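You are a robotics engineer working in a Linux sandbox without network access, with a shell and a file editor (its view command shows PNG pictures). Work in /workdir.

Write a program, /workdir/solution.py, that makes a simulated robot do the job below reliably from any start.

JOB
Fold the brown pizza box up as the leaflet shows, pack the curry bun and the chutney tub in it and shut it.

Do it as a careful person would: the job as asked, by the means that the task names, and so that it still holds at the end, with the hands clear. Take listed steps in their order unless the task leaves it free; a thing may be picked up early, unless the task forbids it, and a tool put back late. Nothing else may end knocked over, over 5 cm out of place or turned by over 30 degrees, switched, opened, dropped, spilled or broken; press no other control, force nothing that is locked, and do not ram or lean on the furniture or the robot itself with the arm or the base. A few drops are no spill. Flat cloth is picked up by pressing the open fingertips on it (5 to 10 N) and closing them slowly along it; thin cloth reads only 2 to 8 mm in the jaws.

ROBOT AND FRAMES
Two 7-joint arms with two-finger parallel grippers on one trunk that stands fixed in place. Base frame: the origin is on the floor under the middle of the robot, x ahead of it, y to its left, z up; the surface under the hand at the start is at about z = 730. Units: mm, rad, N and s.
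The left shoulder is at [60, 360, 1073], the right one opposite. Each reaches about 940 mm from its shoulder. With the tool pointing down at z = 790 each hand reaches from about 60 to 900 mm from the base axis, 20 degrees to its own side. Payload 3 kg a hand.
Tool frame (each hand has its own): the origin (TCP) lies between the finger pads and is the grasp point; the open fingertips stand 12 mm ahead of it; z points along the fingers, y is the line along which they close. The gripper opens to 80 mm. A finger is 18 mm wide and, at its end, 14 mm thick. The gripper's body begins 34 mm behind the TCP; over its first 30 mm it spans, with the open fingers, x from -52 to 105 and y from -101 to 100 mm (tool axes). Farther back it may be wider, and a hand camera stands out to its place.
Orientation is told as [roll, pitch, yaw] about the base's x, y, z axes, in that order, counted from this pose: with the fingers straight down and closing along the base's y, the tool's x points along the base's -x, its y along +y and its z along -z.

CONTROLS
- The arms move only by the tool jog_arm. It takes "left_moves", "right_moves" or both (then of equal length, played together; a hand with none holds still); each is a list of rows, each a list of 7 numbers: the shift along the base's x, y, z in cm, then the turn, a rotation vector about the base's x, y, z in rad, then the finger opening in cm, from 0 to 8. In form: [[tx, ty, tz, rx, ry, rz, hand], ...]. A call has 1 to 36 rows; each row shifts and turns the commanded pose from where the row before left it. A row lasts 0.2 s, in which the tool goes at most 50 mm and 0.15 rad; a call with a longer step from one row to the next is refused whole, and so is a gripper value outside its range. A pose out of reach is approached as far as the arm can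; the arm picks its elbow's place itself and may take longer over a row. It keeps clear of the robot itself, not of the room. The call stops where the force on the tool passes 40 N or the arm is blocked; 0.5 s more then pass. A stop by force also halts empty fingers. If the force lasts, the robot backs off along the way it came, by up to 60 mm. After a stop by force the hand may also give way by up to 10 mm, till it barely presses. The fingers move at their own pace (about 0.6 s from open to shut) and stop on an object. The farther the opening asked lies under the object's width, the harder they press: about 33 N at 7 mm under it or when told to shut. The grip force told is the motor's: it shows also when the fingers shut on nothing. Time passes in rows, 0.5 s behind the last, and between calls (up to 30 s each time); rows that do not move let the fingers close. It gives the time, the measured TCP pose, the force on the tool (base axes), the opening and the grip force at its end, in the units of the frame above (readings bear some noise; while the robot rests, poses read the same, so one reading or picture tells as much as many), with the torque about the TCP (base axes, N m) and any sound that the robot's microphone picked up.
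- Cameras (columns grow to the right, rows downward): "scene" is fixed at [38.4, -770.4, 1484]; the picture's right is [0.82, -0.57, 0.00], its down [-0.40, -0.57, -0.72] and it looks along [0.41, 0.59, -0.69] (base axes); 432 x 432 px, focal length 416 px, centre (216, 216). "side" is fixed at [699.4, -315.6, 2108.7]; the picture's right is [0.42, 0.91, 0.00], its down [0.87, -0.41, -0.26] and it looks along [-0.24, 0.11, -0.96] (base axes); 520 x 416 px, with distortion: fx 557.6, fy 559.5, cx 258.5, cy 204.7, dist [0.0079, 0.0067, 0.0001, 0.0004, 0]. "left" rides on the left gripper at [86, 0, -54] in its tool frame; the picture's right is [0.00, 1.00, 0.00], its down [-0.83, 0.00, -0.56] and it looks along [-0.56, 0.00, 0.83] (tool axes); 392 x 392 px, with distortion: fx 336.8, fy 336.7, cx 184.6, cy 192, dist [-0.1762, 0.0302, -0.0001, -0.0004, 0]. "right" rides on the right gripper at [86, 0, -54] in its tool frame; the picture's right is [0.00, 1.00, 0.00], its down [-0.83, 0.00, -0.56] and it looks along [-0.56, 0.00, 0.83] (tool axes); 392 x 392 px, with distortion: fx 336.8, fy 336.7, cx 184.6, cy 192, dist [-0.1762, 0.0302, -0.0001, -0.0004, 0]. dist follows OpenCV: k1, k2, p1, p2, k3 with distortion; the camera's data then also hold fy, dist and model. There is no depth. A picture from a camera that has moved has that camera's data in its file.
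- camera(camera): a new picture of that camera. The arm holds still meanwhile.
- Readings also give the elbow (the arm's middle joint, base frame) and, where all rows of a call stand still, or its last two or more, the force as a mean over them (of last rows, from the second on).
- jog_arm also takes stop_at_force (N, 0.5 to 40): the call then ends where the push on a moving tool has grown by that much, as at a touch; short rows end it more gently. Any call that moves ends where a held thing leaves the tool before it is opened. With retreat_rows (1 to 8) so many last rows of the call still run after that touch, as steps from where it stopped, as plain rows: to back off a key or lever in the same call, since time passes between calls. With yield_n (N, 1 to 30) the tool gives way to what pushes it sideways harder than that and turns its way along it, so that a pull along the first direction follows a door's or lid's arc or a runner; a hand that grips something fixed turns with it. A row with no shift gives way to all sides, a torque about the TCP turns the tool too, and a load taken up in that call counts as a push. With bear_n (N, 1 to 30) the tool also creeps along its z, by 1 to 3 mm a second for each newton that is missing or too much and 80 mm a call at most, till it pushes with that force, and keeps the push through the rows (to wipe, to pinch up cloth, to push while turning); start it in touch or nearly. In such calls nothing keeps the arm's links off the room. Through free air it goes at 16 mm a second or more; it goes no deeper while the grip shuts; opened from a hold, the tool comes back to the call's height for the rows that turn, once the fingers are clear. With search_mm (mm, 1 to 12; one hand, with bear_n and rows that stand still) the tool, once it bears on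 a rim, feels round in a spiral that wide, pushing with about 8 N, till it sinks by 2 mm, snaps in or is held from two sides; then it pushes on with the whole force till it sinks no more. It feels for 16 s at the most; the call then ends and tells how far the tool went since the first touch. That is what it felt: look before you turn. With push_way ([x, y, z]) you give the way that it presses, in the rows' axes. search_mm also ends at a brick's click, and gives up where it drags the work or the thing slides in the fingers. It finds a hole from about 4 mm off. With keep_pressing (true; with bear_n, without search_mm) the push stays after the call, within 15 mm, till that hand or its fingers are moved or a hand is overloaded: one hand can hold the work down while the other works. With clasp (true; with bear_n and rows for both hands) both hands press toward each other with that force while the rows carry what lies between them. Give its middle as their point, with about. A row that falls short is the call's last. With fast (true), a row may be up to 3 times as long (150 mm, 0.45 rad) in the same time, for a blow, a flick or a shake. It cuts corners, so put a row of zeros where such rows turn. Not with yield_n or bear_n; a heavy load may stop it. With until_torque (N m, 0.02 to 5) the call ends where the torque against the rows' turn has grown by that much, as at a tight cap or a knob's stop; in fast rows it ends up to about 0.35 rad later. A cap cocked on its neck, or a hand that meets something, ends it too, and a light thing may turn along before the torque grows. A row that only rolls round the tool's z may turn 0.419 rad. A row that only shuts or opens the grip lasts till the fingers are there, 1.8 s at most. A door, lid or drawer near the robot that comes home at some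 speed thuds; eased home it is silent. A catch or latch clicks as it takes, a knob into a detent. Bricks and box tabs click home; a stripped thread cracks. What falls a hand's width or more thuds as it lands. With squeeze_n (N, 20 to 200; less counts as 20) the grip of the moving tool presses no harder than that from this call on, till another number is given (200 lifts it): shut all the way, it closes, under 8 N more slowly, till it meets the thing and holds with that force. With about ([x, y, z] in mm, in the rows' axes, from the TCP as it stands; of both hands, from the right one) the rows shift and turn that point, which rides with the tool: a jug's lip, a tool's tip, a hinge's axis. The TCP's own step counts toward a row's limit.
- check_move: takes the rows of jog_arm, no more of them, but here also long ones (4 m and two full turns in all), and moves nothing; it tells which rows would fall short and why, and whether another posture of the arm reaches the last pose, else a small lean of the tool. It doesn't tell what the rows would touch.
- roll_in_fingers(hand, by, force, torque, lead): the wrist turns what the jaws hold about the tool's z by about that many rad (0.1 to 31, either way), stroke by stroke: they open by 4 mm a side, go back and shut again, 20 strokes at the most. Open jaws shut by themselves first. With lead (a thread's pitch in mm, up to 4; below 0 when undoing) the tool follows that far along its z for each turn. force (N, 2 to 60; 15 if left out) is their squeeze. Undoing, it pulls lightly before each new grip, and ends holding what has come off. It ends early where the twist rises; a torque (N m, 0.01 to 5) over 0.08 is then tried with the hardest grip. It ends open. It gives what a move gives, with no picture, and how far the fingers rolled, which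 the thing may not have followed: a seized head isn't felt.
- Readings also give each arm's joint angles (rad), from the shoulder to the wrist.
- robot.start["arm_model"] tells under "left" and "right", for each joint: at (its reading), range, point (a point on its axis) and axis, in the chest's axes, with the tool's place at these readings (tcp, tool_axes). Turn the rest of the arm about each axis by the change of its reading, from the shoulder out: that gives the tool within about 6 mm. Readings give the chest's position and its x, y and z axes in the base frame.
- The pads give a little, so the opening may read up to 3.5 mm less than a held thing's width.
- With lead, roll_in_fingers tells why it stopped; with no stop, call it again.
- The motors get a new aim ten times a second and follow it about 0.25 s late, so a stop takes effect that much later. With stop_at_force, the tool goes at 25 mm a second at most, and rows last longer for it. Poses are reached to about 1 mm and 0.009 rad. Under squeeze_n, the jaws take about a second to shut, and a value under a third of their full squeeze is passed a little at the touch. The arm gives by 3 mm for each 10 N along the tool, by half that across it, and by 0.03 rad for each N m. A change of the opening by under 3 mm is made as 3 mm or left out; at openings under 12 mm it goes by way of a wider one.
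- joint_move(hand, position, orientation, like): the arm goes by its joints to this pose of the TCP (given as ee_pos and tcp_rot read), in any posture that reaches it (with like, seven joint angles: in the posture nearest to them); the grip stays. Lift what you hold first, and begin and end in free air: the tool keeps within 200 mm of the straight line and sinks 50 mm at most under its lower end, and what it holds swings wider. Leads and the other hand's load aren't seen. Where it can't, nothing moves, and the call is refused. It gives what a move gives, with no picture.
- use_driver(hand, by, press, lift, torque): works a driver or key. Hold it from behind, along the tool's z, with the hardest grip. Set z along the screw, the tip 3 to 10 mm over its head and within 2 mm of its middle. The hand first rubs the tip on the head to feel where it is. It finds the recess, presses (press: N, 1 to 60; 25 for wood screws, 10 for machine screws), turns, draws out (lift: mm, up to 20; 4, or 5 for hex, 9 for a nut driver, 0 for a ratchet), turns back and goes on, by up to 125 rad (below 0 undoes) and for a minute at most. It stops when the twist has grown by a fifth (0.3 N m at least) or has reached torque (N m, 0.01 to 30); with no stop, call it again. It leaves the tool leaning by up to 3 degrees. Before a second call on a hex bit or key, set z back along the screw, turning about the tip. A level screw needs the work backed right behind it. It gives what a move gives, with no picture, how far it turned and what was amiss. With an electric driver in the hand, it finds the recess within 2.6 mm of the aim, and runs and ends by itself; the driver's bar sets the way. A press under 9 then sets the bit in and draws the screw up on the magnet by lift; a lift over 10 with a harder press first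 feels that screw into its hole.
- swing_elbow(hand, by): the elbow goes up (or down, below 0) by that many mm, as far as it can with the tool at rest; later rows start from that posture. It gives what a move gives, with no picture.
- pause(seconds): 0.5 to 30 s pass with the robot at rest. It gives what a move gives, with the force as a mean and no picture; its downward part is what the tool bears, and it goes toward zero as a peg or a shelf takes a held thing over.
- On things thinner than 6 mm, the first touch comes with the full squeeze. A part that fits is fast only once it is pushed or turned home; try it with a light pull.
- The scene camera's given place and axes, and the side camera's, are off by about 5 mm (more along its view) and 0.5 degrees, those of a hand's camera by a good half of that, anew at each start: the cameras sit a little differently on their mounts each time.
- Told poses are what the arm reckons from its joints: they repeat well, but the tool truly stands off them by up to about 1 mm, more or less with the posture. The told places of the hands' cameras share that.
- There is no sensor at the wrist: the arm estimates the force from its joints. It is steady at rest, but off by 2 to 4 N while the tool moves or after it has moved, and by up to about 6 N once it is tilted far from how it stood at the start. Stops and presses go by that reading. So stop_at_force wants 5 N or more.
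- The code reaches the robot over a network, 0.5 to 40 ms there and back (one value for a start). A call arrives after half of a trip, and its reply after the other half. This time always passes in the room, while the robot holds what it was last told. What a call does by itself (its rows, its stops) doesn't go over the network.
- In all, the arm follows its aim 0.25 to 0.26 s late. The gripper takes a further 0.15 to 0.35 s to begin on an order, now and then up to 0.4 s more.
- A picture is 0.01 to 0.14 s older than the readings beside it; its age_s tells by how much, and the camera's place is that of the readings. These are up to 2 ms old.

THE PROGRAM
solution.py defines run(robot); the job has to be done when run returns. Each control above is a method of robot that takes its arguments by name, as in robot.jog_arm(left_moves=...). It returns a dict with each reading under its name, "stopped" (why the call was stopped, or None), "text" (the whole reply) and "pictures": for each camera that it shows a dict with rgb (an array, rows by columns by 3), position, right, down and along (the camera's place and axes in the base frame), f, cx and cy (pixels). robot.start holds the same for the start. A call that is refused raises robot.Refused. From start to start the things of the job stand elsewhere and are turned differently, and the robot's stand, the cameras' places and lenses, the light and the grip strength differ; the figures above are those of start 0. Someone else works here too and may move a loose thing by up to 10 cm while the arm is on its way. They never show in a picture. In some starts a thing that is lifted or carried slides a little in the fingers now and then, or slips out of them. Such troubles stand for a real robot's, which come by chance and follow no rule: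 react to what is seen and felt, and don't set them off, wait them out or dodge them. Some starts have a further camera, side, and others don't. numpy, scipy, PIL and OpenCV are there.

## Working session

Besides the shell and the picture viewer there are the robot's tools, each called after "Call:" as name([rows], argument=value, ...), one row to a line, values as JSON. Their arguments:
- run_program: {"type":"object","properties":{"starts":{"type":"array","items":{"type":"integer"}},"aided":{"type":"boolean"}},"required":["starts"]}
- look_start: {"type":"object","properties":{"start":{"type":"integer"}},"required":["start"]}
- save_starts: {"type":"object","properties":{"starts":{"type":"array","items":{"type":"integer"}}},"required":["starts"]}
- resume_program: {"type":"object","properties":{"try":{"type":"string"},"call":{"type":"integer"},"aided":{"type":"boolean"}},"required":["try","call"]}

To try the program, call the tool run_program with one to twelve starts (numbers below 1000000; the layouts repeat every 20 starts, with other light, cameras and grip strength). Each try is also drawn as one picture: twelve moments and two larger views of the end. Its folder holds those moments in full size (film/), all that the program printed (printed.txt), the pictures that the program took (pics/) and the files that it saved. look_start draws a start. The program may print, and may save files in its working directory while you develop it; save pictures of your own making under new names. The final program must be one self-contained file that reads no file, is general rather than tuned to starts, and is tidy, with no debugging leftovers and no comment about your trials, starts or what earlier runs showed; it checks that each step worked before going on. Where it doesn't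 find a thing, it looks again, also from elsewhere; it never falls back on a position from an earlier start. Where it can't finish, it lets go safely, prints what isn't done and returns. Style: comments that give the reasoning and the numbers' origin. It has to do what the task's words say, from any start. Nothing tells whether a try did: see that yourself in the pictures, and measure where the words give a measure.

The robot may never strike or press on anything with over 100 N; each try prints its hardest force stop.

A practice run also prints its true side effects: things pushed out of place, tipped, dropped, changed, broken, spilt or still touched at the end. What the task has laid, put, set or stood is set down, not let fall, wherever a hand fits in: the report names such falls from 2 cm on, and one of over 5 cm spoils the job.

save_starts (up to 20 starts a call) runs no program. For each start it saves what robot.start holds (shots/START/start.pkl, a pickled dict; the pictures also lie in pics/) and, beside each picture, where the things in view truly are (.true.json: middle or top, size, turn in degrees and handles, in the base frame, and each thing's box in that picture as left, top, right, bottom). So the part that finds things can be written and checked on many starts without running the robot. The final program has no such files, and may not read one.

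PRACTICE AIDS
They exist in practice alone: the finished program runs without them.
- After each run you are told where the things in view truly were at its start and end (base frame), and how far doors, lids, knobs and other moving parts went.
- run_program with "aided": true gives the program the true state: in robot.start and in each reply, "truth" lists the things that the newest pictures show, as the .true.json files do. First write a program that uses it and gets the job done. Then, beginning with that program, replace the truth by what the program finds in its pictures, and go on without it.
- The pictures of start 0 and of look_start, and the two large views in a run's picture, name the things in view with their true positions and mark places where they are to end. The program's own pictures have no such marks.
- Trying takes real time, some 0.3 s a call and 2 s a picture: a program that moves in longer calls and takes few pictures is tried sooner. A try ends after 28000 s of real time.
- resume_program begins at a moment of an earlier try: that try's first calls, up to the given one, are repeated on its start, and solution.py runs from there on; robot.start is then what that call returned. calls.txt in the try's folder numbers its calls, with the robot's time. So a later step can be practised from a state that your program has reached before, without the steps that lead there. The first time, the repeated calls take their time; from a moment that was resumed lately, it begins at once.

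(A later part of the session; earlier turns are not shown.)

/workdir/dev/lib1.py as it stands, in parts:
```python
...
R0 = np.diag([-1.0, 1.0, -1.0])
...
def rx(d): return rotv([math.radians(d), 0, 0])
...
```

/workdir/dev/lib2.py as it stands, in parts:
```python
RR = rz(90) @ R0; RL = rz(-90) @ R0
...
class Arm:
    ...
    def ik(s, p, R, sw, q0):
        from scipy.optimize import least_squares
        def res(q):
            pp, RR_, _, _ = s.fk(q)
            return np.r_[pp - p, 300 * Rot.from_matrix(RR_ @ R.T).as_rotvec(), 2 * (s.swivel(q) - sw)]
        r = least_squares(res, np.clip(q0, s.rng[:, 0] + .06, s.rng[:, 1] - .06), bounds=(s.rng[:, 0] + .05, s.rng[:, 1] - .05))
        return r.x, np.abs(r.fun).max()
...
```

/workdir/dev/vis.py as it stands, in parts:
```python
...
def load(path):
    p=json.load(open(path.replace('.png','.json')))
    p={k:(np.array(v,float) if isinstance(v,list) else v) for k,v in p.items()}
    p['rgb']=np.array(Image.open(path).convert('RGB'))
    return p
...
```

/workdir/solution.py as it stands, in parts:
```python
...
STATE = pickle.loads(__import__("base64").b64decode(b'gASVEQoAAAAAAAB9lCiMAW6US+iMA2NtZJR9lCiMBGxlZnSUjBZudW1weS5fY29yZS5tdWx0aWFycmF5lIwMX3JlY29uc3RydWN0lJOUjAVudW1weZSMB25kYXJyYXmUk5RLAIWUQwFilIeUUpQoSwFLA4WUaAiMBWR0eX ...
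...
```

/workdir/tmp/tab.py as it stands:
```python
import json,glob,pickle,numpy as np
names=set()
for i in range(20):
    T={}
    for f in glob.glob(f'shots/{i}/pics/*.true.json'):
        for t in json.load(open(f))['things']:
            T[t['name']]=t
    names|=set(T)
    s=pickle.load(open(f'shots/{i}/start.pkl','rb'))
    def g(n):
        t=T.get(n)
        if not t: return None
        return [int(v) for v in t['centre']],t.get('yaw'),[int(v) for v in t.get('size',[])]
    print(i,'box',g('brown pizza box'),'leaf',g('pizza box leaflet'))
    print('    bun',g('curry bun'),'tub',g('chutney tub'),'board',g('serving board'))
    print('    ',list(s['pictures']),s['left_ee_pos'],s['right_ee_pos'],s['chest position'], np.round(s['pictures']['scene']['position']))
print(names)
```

```bash
cd /workdir && ./lg; ./pv 4 420
```

```text
/workdir/runs/052_start4
[234] hold -5.0: L[ 0.1 54.5  2.8] F[-5.6  5.9 18.7] Rw=92
-- saved base 234
[238] pinch 2.9: R[   0.  -309.8   16.1] F[ 0.5 -1.3  0.7]
[239] lift 40: L[ 0.7 54.5  2.8] F[-2.9  1.  15.8] R[  -0.6 -256.7  155. ] F[ 0.4 -0.2 -1.2] bw=30 lid=13 fl=48
[240] lift 70: L[ 1.  53.8  2.9] F[-2.8  0.4 17.2] R[  -0.5 -163.9  218.9] F[-0.4 -0.4 -3.2] box[ 1.2 -1.9  1.7] 0/0 Rbe=87 bw=62 lid=10 fl=27
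[241] back: R[   0.3 -281.2  118.4] F[ 1.  -1.8  1.1] Rbe=86 bw=27 lid=1 fl=69
[243] free: R[   0.5 -274.4  167.3] F[-0.2 -0.2 -1.2] bw=20 lid=-1
-- saved lid1 243
[247] 103: R[ -0.5 -66.  196.7] F[-1.1 -1.9  0.2] Rbe=90 bw=91 lid=12
[249] back: R[  -0.6 -296.4  112.9] F[-0.2 -1.1 -0.2] Rbe=86 bw=42 lid=-0
[250] off:
-- saved dwell 250
[254] stop: L[-0.5 97.4 45.4] F[-0.3  1.6 -2.5]
left sw 16 [0.101, 0.674, 0.454, 2.157, 1.649, 0.695, 0.374] right sw 73 [1.127, -1.297, -1.768, 2.592, -1.084, 0.97, -1.166]
[256] 70: R[  -0.1 -209.6  164.7] F[ 0.1 -1.3 -0.1] box[0.6 4.1 1.7] 0/0 Rbe=87 bw=66 lid=3
[257] 100: R[  -0.1 -111.9  174.6] F[-0.5 -1.8  0.1] box[1.6 4.2 0.7] 1/0 Rbe=90 bw=91 lid=8
[258] 120: R[ -0.2 -70.  138.7] F[ 0.8 -1.6  0.8] box[0.6 4.1 1.7] 0/0 lid=28
[259] 135: R[  0.3 -64.1  95.7] F[-0.9 -2.1  0.9] box[0.6 4.1 0.7] 0/0 lid=43
[260] 150: R[ -0.1 -66.3  68.1] F[ 0.5 -1.5  1.9] box[0.6 4.1 0.7] 0/0 lid=58
[261] 160: R[ -0.  -57.8  57.9] F[-0.1 -2.6  0.7] box[0.6 5.1 0.7] 0/0 lid=68
[262] 165: R[ -0.2 -56.9  51.6] F[ 0.2 -1.1  1.3] box[0.6 4.1 0.7] 0/0 lid=73
-- saved shut2 263
[264] 76: R[ -0.1 -54.7  50.3] F[ 0.5 -0.9  0.7] box[0.6 4.1 0.7] 0/0 lid=75
[267] flap 95: L[-0.3 95.  57.5] F[-0.4  1.8 -2. ] R[ -0.2 -54.8  50.4] F[ 0.4 -1.5  0.3] box[0.6 4.1 0.7] 0/0 fl=84
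[268] flap 90: L[ 0.3 90.5 56.9] F[-0.2  2.8 -1.9] R[ -0.1 -54.8  50.5] F[ 0.5 -1.6  0.2] box[0.8 2.1 0.7] 0/0 fl=88
[269] flap 86: L[-0.2 86.7 57.2] F[ 0.4  3.6 -2.4] R[ -0.1 -55.   50.5] F[ 0.6 -2.1  0.3] lid=76 fl=95
[270] flap 83: L[-0.  83.9 56.4] F[ 0.1  4.1 -3.5] R[ -0.1 -55.   50.6] F[ 0.2 -2.7  0.9] fl=102
[271] 79: L[ 0.1 84.3 56.5] F[ 0.3  4.9 -3.7] R[  0.1 -54.9  47.1] F[ 0.3 -4.2  3.8] lid=79 fl=103
[272] 82: L[-0.1 84.9 56.5] F[ 0.3  5.9 -3.8] R[  0.6 -55.3  43.8] F[-1.8 -5.4  4.8] bw=89 lid=82
[273] left off: box[0.8 2.1 0.7] 0/0 fl=92
[274] 86: R[ -0.3 -54.2  37.2] F[-0.  -1.   1.9] box[0.8 2.1 0.7] 0/0 lid=88 fl=91
[275] 90: R[ -0.6 -54.   33. ] F[-0.2 -1.1  2.5] box[-0.2  2.   0.7] 0/0 Lbe=98 lid=91 fl=89
[276] 94: R[ -0.4 -53.8  28.7] F[-0.1 -0.6  6.1] box[0.8 2.1 0.7] 0/0 lid=93 fl=87
[278] off: L[ -0.1 124.8  58.4] F[ 0.7  1.7 -2.8] R[ -0.1 -58.4  41.3] F[ 0.4 -0.6 -1.1] Ls=90
[280] later:
-- saved shut3 281
['324_left.png', '327_left.png', '338_left.png', '343_left.png']
```

```bash
cd /workdir && ls runs | tail -2 && ./pv 4 420 && cat runs/052_start4/pics/343_left.json && cat runs/052_start4/calls.txt | tail -3 | cut -c1-200 && python3 -c "
import pickle
s=pickle.load(open('shots/4/start.pkl','rb'))
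print(s.keys()); print({k:(v if k!='rgb' else v.shape) for k,v in s['pictures']['left'].items()})
print(s['arm_model']['left'])"
```

```text
051_start4
052_start4
['324_left.png', '327_left.png', '338_left.png', '343_left.png']
{"position": [481.4, 12.3, 896.0], "right": [-0.9961, 0.0887, -0.0042], "down": [0.0816, 0.8961, -0.4364], "along": [-0.0349, -0.435, -0.8997], "f": 336.8, "cx": 184.6, "cy": 192.0, "fy": 336.7, "dist": [-0.1762, 0.0302, -0.0001, -0.0004, 0], "model": "radial", "age_s": 0.042}279 526.2 s jog_arm
280 536.7 s pause
281 536.7 s camera
dict_keys(['stopped', 'text', 'time', 'left_ee_pos', 'left_tcp_rot', 'left_contact_force', 'left_wrist_torque', 'left_opening', 'left_grip_force', 'left_joint angles', 'left_elbow', 'right_ee_pos', 'right_tcp_rot', 'right_contact_force', 'right_wrist_torque', 'right_opening', 'right_grip_force', 'right_joint angles', 'right_elbow', 'chest position', 'chest axes', 'pictures', 'arm_model'])
{'position': array([ 487.9,  189.8, 1053.2]), 'right': array([-0.001 ,  1.    , -0.0016]), 'down': array([0.8257, 0.0017, 0.5641]), 'along': array([ 5.641e-01, -7.000e-04, -8.258e-01]), 'f': 336.8, 'cx': 184.6, 'cy': 192.0, 'fy': 336.7, 'dist': array([-1.762e-01,  3.020e-02, -1.000e-04, -4.000e-04,  0.000e+00]), 'model': 'radial', 'age_s': 0.039, 'rgb': (392, 392, 3)}
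{'at': [0.22113, 0.06789, 0.09896, 2.17939, -0.00855, 0.89483, 0.3255], 'range': [[-2.86234, 2.86234], [-1.72788, 1.72788], [-2.86234, 2.86234], [0.10472, 3.03687], [-2.86234, 2.86234], [-0.57596, 3.12414], [-3.64774, 2.07694]], 'point': [[60.0, 360.0, 0.0], [60.0, 360.0, 0.0], [80.9, 355.3, 315.3], [159.0, 329.4, 309.7], [492.0, 217.8, 133.8], [492.0, 217.8, 133.8], [575.4, 189.7, 26.8]], 'axis': [[0.0, 0.0, -1.0], [0.2194, 0.9756, 0.0], [-0.0662, 0.0149, -0.9977], [0.3145, 0.9492, -0.0067], [-0.7391, 0.2493, 0.6258], [0.3196, 0.9476, 0.0], [0.0, 0.0, 1.0]], 'slides': [False, False, False, False, False, False, False], 'tcp': [575.4, 189.7, -73.2], 'tool_axes': [[-1.0, -0.0002, 0.0], [-0.0002, 1.0, 0.0], [0.0, 0.0, -1.0]]}
```

View /workdir/tmp/a.png

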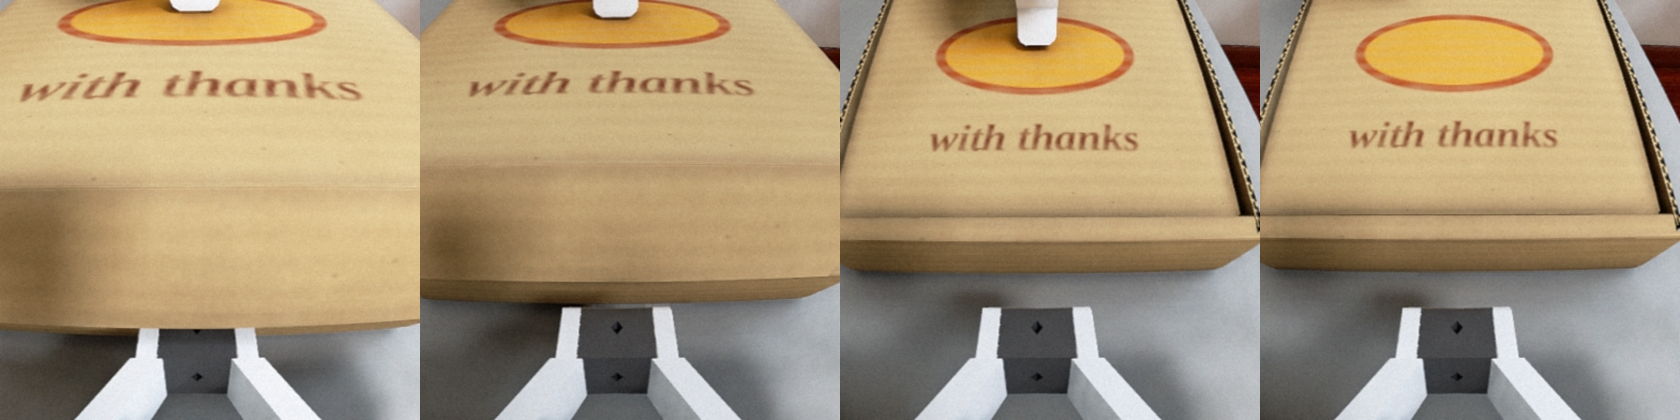

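```bash
cd /workdir && cat > tmp/reach.py <<'E'
import sys,os,pickle; os.chdir('/workdir/tmp')
exec(open('../dev/lib1.py').read()); STATE=None; exec(open('../dev/lib2.py').read())
st=pickle.load(open('../shots/4/start.pkl','rb'))
A={h:Arm(st,h) for h in('left','right')}
def best(h,tip,R,sws):
    out=[]
    for s in sws:
        q0=np.array([0.8,-1.0,-1.3,2.5,-0.9,1.0,-1.0]) if h=='right' else np.array([0.3,0.8,0.6,1.6,0.5,1,1.])
        q,e=A[h].ik(np.array(tip,float)-12*R[:,2],R,s,q0); out.append('%d:%s q4=%.2f'%(s,'ok' if e<1 else 'NO',q[3]))
    return ' '.join(out),q
for name,tip,R in [('pinch',(308,-310,740),rx(15)@RR),('pinch',(293,-310,740),rx(15)@RR),('pinch',(293,-250,740),rx(15)@RR),('pinch hi',(308,-310,805),rx(15)@RR),('pinch hi',(293,-250,805),rx(15)@RR),('ear',(315,-369,754),RR),('ear hi',(315,-369,800),RR),('hold',(385,-300,810),RR),('042',(333,-390,810),RR),
   ('lidpush',(385,-330,900),rx(30)@R0),('lidpush',(385,-250,905),rx(30)@R0),('lidpush',(385,-250,925),rx(30)@RR),('flap',(385,-500,735),R0)]:
    print(name,tip,best('right',tip,R,(0,30,55,75))[0])
print(np.round(best('right',(440,-250,880),RR,(55,))[1],2).tolist(), np.round(best('left',(440,-50,880),RL,(35,))[1],2).tolist())
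E
python3 tmp/reach.py; grep -h "^posture" runs/*/log.txt | sort | uniq | cut -c1-170 | head; python3 tmp/tab.py | grep -A1 -E "^1[6-9] " | cut -c1-170
```

```text
pinch (308, -310, 740) 0:NO q4=2.99 30:ok q4=2.85 55:ok q4=2.89 75:ok q4=2.92
pinch (293, -310, 740) 0:NO q4=2.73 30:ok q4=2.88 55:ok q4=2.93 75:ok q4=2.96
pinch (293, -250, 740) 0:NO q4=2.99 30:ok q4=2.83 55:ok q4=2.89 75:ok q4=2.93
pinch hi (308, -310, 805) 0:NO q4=2.99 30:NO q4=2.99 55:NO q4=2.99 75:NO q4=2.99
pinch hi (293, -250, 805) 0:NO q4=2.99 30:NO q4=2.99 55:NO q4=2.99 75:NO q4=2.99
ear (315, -369, 754) 0:NO q4=2.90 30:ok q4=2.91 55:ok q4=2.93 75:ok q4=2.95
ear hi (315, -369, 800) 0:NO q4=2.99 30:NO q4=2.99 55:NO q4=2.99 75:NO q4=2.99
hold (385, -300, 810) 0:ok q4=2.93 30:ok q4=2.82 55:ok q4=2.80 75:ok q4=2.80
042 (333, -390, 810) 0:NO q4=2.99 30:ok q4=2.98 55:ok q4=2.96 75:ok q4=2.96
lidpush (385, -330, 900) 0:ok q4=2.88 30:ok q4=2.93 55:ok q4=2.88 75:ok q4=2.84
lidpush (385, -250, 905) 0:ok q4=2.89 30:ok q4=2.96 55:ok q4=2.91 75:ok q4=2.86
lidpush (385, -250, 925) 0:ok q4=2.90 30:ok q4=2.95 55:ok q4=2.91 75:ok q4=2.86
flap (385, -500, 735) 0:NO q4=2.69 30:ok q4=2.64 55:ok q4=2.64 75:ok q4=2.65
[1.68, -0.96, -1.52, 2.63, -1.2, 1.07, -0.47] [-0.28, 0.68, 1.15, 2.13, -0.83, 0.89, -0.2]
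posture left [-0.03, 0.74, 1.02, 2.17, -0.95, 0.78, 0.06] err 0.0 [0.002, 0.709, 0.988, 2.176, -0.918, 0.759, 0.045] None
posture left [-0.3, 0.68, 1.15, 2.13, -0.83, 0.89, -0.27] err 0.0 [-0.283, 0.646, 1.122, 2.135, -0.796, 0.867, -0.291] None
posture left [-0.3, 0.68, 1.15, 2.13, -0.83, 0.89, -0.27] err 0.0 [-0.283, 0.648, 1.126, 2.135, -0.794, 0.867, -0.295] None
posture left [-0.4, 0.66, 1.19, 2.18, -0.84, 0.88, -0.3] err 0.0 [-0.37, 0.627, 1.159, 2.185, -0.794, 0.857, -0.325] None
posture left [0.0, 0.8, 0.92, 1.96, -0.88, 0.84, -0.16] err 0.0 [0.01, 0.796, 0.906, 1.957, -0.86, 0.836, -0.169] None
posture left [0.07, 0.91, 0.81, 1.67, -0.8, 0.93, -0.37] err 0.0 [0.07, 0.915, 0.82, 1.665, -0.805, 0.935, -0.37] None
posture left [0.51, 0.71, 0.27, 1.71, -0.25, 0.76, -0.66] err 0.0 [0.508, 0.707, 0.276, 1.709, -0.26, 0.764, -0.663] None
posture left [0.53, 0.55, 0.34, 2.01, -0.3, 0.63, -0.51] err 0.0 [0.52, 0.548, 0.349, 2.007, -0.305, 0.637, -0.503] None
posture left [0.56, 0.43, 0.43, 2.23, -0.34, 0.54, -0.32] err 0.0 [0.562, 0.429, 0.426, 2.231, -0.347, 0.543, -0.319] None
posture left [0.75, -0.49, -0.74, 2.66, -0.42, 0.89, -1.23] err 0.0 [0.724, -0.476, -0.712, 2.665, -0.394, 0.89, -1.246] None
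16 box ([411, -132, 732], 170.0, [173, 183, 3]) leaf ([719, -248, 863], -93.0, [420, 193, 265])
    bun ([513, 169, 757], -58.0, [52, 101, 30]) tub ([420, 110, 757], -58.0, [47, 47, 29]) board ([479, 147, 736], -58.0, [120, 220, 12])
--
17 box ([453, -222, 731], -169.0, [173, 183, 3]) leaf ([752, -274, 863], -82.0, [420, 193, 265])
    bun ([526, 108, 757], 145.0, [52, 101, 30]) tub ([590, 198, 756], 145.0, [47, 47, 29]) board ([549, 141, 736], 145.0, [120, 220, 12])
--
18 box ([423, 32, 732], -178.0, [173, 183, 3]) leaf ([665, -155, 863], -92.0, [420, 193, 265])
    bun ([452, 289, 757], 120.0, [52, 101, 30]) tub ([547, 345, 757], 120.0, [47, 47, 29]) board ([487, 310, 736], 120.0, [120, 220, 12])
--
19 box ([424, -155, 731], -152.0, [173, 183, 3]) leaf ([762, -167, 863], -89.0, [420, 193, 265])
    bun ([518, 104, 757], -110.0, [52, 101, 30]) tub ([414, 142, 756], -110.0, [47, 47, 29]) board ([480, 118, 736], -110.0, [120, 220, 12])
```

```bash
cd /workdir; ls; ls dev tmp runs | head -150; wc -l dev/*.py; cat dev/lib1.py dev/lib2.py
```

```text
dev
lg
pics
pv
runs
shots
solution.py
start0
tmp
dev:
b0.py
b1.py
b2.py
e1.py
e2.py
e3.py
e4.py
lib0.py
lib1.py
lib2.py
mk.py
p1.py
vis.py

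runs:
002_start0
003_start0
004_start4
005_start4
006_start4
007_start4
008_start4
009_start4
010_start4
011_start4
012_start4
013_start4
014_start4
015_start4
016_start4
017_start4
018_start4
019_start4
020_start4
021_start4
022_start4
023_start4
024_start4
025_start4
026_start4
027_start4
028_start4
029_start4
030_start4
031_start4
032_start4
033_start4
034_start4
035_start4
036_start4
037_start4
038_start4
039_start4
040_start4
041_start4
042_start4
043_start4
044_start4
045_start4
046_start4
047_start4
048_start4
049_start4
050_start4
051_start4
052_start4

tmp:
a.png
b.png
log.txt
mos.py
r.py
r020.png
r022.png
reach.py
s0.png
scenes0.png
scenes1.png
tab.py
top.py
   21 dev/b0.py
  116 dev/b1.py
  407 dev/b2.py
   24 dev/e1.py
   25 dev/e2.py
    7 dev/e3.py
   24 dev/e4.py
   25 dev/lib0.py
   96 dev/lib1.py
   56 dev/lib2.py
   10 dev/mk.py
   21 dev/p1.py
   21 dev/vis.py
  853 total
import numpy as np, cv2, math, pickle
from scipy.spatial.transform import Rotation as Rot
R0 = np.diag([-1.0, 1.0, -1.0])
def rotv(v): return Rot.from_rotvec(np.asarray(v, float)).as_matrix()
def rz(d): return rotv([0, 0, math.radians(d)])
def rx(d): return rotv([math.radians(d), 0, 0])
def ry(d): return rotv([0, math.radians(d), 0])
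def unit(v):
    v = np.asarray(v, float); return v / np.linalg.norm(v)
def tool_R(rpy): return Rot.from_euler('xyz', rpy).as_matrix() @ R0
LOG = open('log.txt', 'w', buffering=1)
def log(*a): print(*a, file=LOG)
np.set_printoptions(precision=1, suppress=True, linewidth=200)
SHORT = {'left side':'Ls','right side':'Rs','left front ear':'Lfe','right front ear':'Rfe','left back ear':'Lbe','right back ear':'Rbe','front wall':'fw','wall top':'wt','inner wall':'iw','back wall':'bw','lid':'lid','left lid wing':'Lw','right lid wing':'Rw','lid flap':'fl'}
class Rig:
    def __init__(s, robot):
        s.r = robot; s.last = robot.start; s.n = 0
        s.cmd = {}; s.grip = {}
        for h in ('left', 'right'):
            s.cmd[h] = s.pose(h); s.grip[h] = min(80, robot.start[h + '_opening'])
        s.O = np.zeros(3); s.B = np.eye(3)
        if 'arm_model' in robot.start: s.arm = {h: Arm(robot.start, h) for h in ('left', 'right')}
    def pose(s, h):
        return np.array(s.last[h + '_ee_pos'], float), tool_R(s.last[h + '_tcp_rot'])
    def force(s, h): return s.B.T @ np.array(s.last[h + '_contact_force'])
    def tip(s, h):
        p, R = s.pose(h); return s.B.T @ (p + 12 * R[:, 2] - s.O)
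    def truth(s):
        return {t['name']: t for t in s.last.get('truth', [])}
    def frame(s):
        b = s.truth()['brown pizza box']
        s.O = np.array([b['centre'][0], b['centre'][1], 730.3]); s.B = rz(b['yaw'] + 180)
    def show(s, tag, hs=('left', 'right')):
        T = s.truth(); out = f'[{s.n}] {tag}:'
        for h in hs: out += f' {h[0].upper()}{s.tip(h)} F{s.force(h)}'
        b = T.get('brown pizza box')
        if b:
            d = s.B.T @ (np.array(b['centre']) - s.O); dy = (b['yaw'] + 180 - math.degrees(math.atan2(s.B[1, 0], s.B[0, 0])) + 180) % 360 - 180
            if np.abs(d[:2]).max() > 1.5 or d[2] > 2 or abs(dy) > 0.6 or b['tilt']: out += f" box{d} {dy:.0f}/{b['tilt']}"
        seen = s.__dict__.setdefault('seen', {})
        for k, v in SHORT.items():
            t = T.get('brown pizza box ' + k)
            if t and abs(t['now'] - seen.get(v, 0)) > 1.2: seen[v] = t['now']; out += f" {v}={t['now']:.0f}"
        if s.last['stopped']: out += ' STOP ' + s.last['stopped'][:70]
        for l in s.last.get('text', '').split('\n'):
            if l and not l.startswith(('left', 'right', 'chest', 'time', 'stop')): out += ' | ' + l[:80]
        log(out)
    def cam(s, c):
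        s.n += 1
        r = s.r.camera(camera=c)
        if 'truth' in r: s.last['truth'] = r['truth']
        return r['pictures'][c]
    def rows(s, h, way, step, turn):
        p0, Ra = s.cmd[h]; out = []
        for p, R, g in way:
            rv = Rot.from_matrix(R @ Ra.T).as_rotvec()
            n = int(max(1, math.ceil(np.linalg.norm(p - p0) / step), math.ceil(np.linalg.norm(rv) / turn)))
            out += [[float(v) for v in list((p - p0) / n / 10) + list(rv / n) + [g / 10]]] * n
            p0, Ra = p, R
        return out
    def play(s, rows, **kw):
        n = max(len(r) for r in rows.values())
        for h in rows: rows[h] = rows[h] + [[0.0] * 6 + [rows[h][-1][6]]] * (n - len(rows[h]))
        for i in range(0, n, 36):
            s.n += 1
            s.last = s.r.jog_arm(**{h + '_moves': r[i:i + 36] for h, r in rows.items()}, **kw)
            for h, r in rows.items():
                p, R = s.cmd[h]
                for row in r[i:i + 36]:
                    p = p + 10 * np.array(row[:3]); R = rotv(row[3:6]) @ R; s.grip[h] = row[6] * 10
                s.cmd[h] = (p, R)
                short = [k for k in s.last if k.startswith(h) and 'out of reach' in k]
                if short: log('!! short', h, s.last[short[0]][:150]); s.show('at'); raise Fail('short')
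                if s.last['stopped'] or short: s.cmd[h] = s.pose(h)
            if s.last['stopped']:
                for h in s.cmd: s.cmd[h] = s.pose(h)
                if 'stop_at_force' not in kw: s.show('at'); raise Fail('stop')
                break
        return s.last
    def way(s, h, pts, R=None, grip=None):
        """pts: fingertip middles in the box frame; R in the box frame."""
        g = s.grip[h] if grip is None else grip
        out = []
        for q in pts:
            Rq = R
            if len(q) == 2: q, Rq = q
            Rw = s.cmd[h][1] if Rq is None else s.B @ Rq
            out.append((s.O + s.B @ np.array(q, float) - 12 * Rw[:, 2], Rw, g))
        return out
    def go(s, h, pts, R=None, grip=None, step=40, turn=0.13, **kw):
        return s.play({h: s.rows(h, s.way(h, pts, R, grip), step, turn)}, **kw)
    def by(s, h, d, step=40, grip=None, rest=0, **kw):
        p, R = s.cmd[h]; g = s.grip[h] if grip is None else grip
        return s.play({h: s.rows(h, [(p + s.B @ np.array(d, float), R, g)] * (1 + rest), step, 0.13)}, **kw)
    def ctip(s, h):
        p, R = s.cmd[h]; return s.B.T @ (p + 12 * R[:, 2] - s.O)
RR = rz(90) @ R0; RL = rz(-90) @ R0
def cs(a): return math.cos(math.radians(a)), math.sin(math.radians(a))
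def save(g, name):
    pickle.dump({k: v for k, v in g.__dict__.items() if k not in ('r', 'last', 'arm')} | {'stage': name}, open(f'state_{name}.pkl', 'wb')); log('-- saved', name, g.n)
class Fail(Exception): pass
def staged(robot, stages, until=None):
    g = Rig(robot); on = STATE is None
    if STATE: g.__dict__.update(STATE); g.arm = {h: Arm(g.model, h) for h in ('left', 'right')}
    else: g.model = {'arm_model': robot.start['arm_model']}
    for f in stages:
        if on:
            try: f(g)
            except Fail as e: log('FAIL', f.__name__, e); break
            save(g, f.__name__)
            if f.__name__ == until: break
        elif f.__name__ == STATE['stage']: on = True
    return g
def now(g, k):
    n = {v: a for a, v in SHORT.items()}[k]; return g.truth()['brown pizza box ' + n]['now']
def lag(g, h):
    return g.tip(h) - g.ctip(h)
class Arm:
    def __init__(s, start, h):
        m = start['arm_model'][h]; s.h = h; s.sg = 1 if h == 'left' else -1
        s.at = np.array(m['at']); s.rng = np.array(m['range']); s.pt = np.array(m['point']) + [0, 0, 1073.]
        s.ax = np.array([unit(a) for a in m['axis']]); s.tcp = np.array(m['tcp']) + [0, 0, 1073.]; s.R = np.array(m['tool_axes']).T
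    def fk(s, q):
        R = np.eye(3); t = np.zeros(3); P = []; A = []
        for i in range(7):
            P.append(R @ s.pt[i] + t); A.append(R @ s.ax[i])
            Ri = rotv(s.ax[i] * (q[i] - s.at[i])); t = t + R @ (s.pt[i] - Ri @ s.pt[i]); R = R @ Ri
        return R @ s.tcp + t, R @ s.R, np.array(P), np.array(A)
    def swivel(s, q):
        P = s.fk(q)[2]; n = unit(P[5] - P[0]); up = unit(np.array([0, 0, 1.]) - n * n[2]); out = np.cross(up, n) * s.sg
        e = P[3] - P[0]; return math.degrees(math.atan2(e @ out, e @ up))
    def ik(s, p, R, sw, q0):
        from scipy.optimize import least_squares
        def res(q):
            pp, RR_, _, _ = s.fk(q)
            return np.r_[pp - p, 300 * Rot.from_matrix(RR_ @ R.T).as_rotvec(), 2 * (s.swivel(q) - sw)]
        r = least_squares(res, np.clip(q0, s.rng[:, 0] + .06, s.rng[:, 1] - .06), bounds=(s.rng[:, 0] + .05, s.rng[:, 1] - .05))
        return r.x, np.abs(r.fun).max()
def rpy(R): return [float(v) for v in Rot.from_matrix(R @ R0.T).as_euler('xyz')]
def posture(g, h, q, R, sw):
    (p, Rw, _), = g.way(h, [q], R)
    like, err = g.arm[h].ik(p, Rw, sw, np.array(g.last[h + '_joint angles']))
    g.n += 1; g.last = g.r.joint_move(hand=h, position=[float(v) for v in p], orientation=rpy(Rw), like=[float(v) for v in like])
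    g.cmd[h] = (p, Rw)
    log('posture', h, np.round(like, 2).tolist(), 'err %.1f' % err, g.last[h + '_joint angles'], g.last['stopped'])
def sw(g): return ' '.join('%s sw %.0f %s' % (h, g.arm[h].swivel(g.last[h + '_joint angles']), g.last[h + '_joint angles']) for h in g.arm)
def air(g, h, pts, R=None, grip=None, **kw):
    """a move that ends in free air: afterwards the tracked aim is set to the measured pose"""
    g.go(h, pts, R, grip, **kw)
    d = g.pose(h)[0] - g.cmd[h][0]
    if np.abs(d).max() > 1.2: log('   resync', h, d)
    g.cmd[h] = g.pose(h)
```

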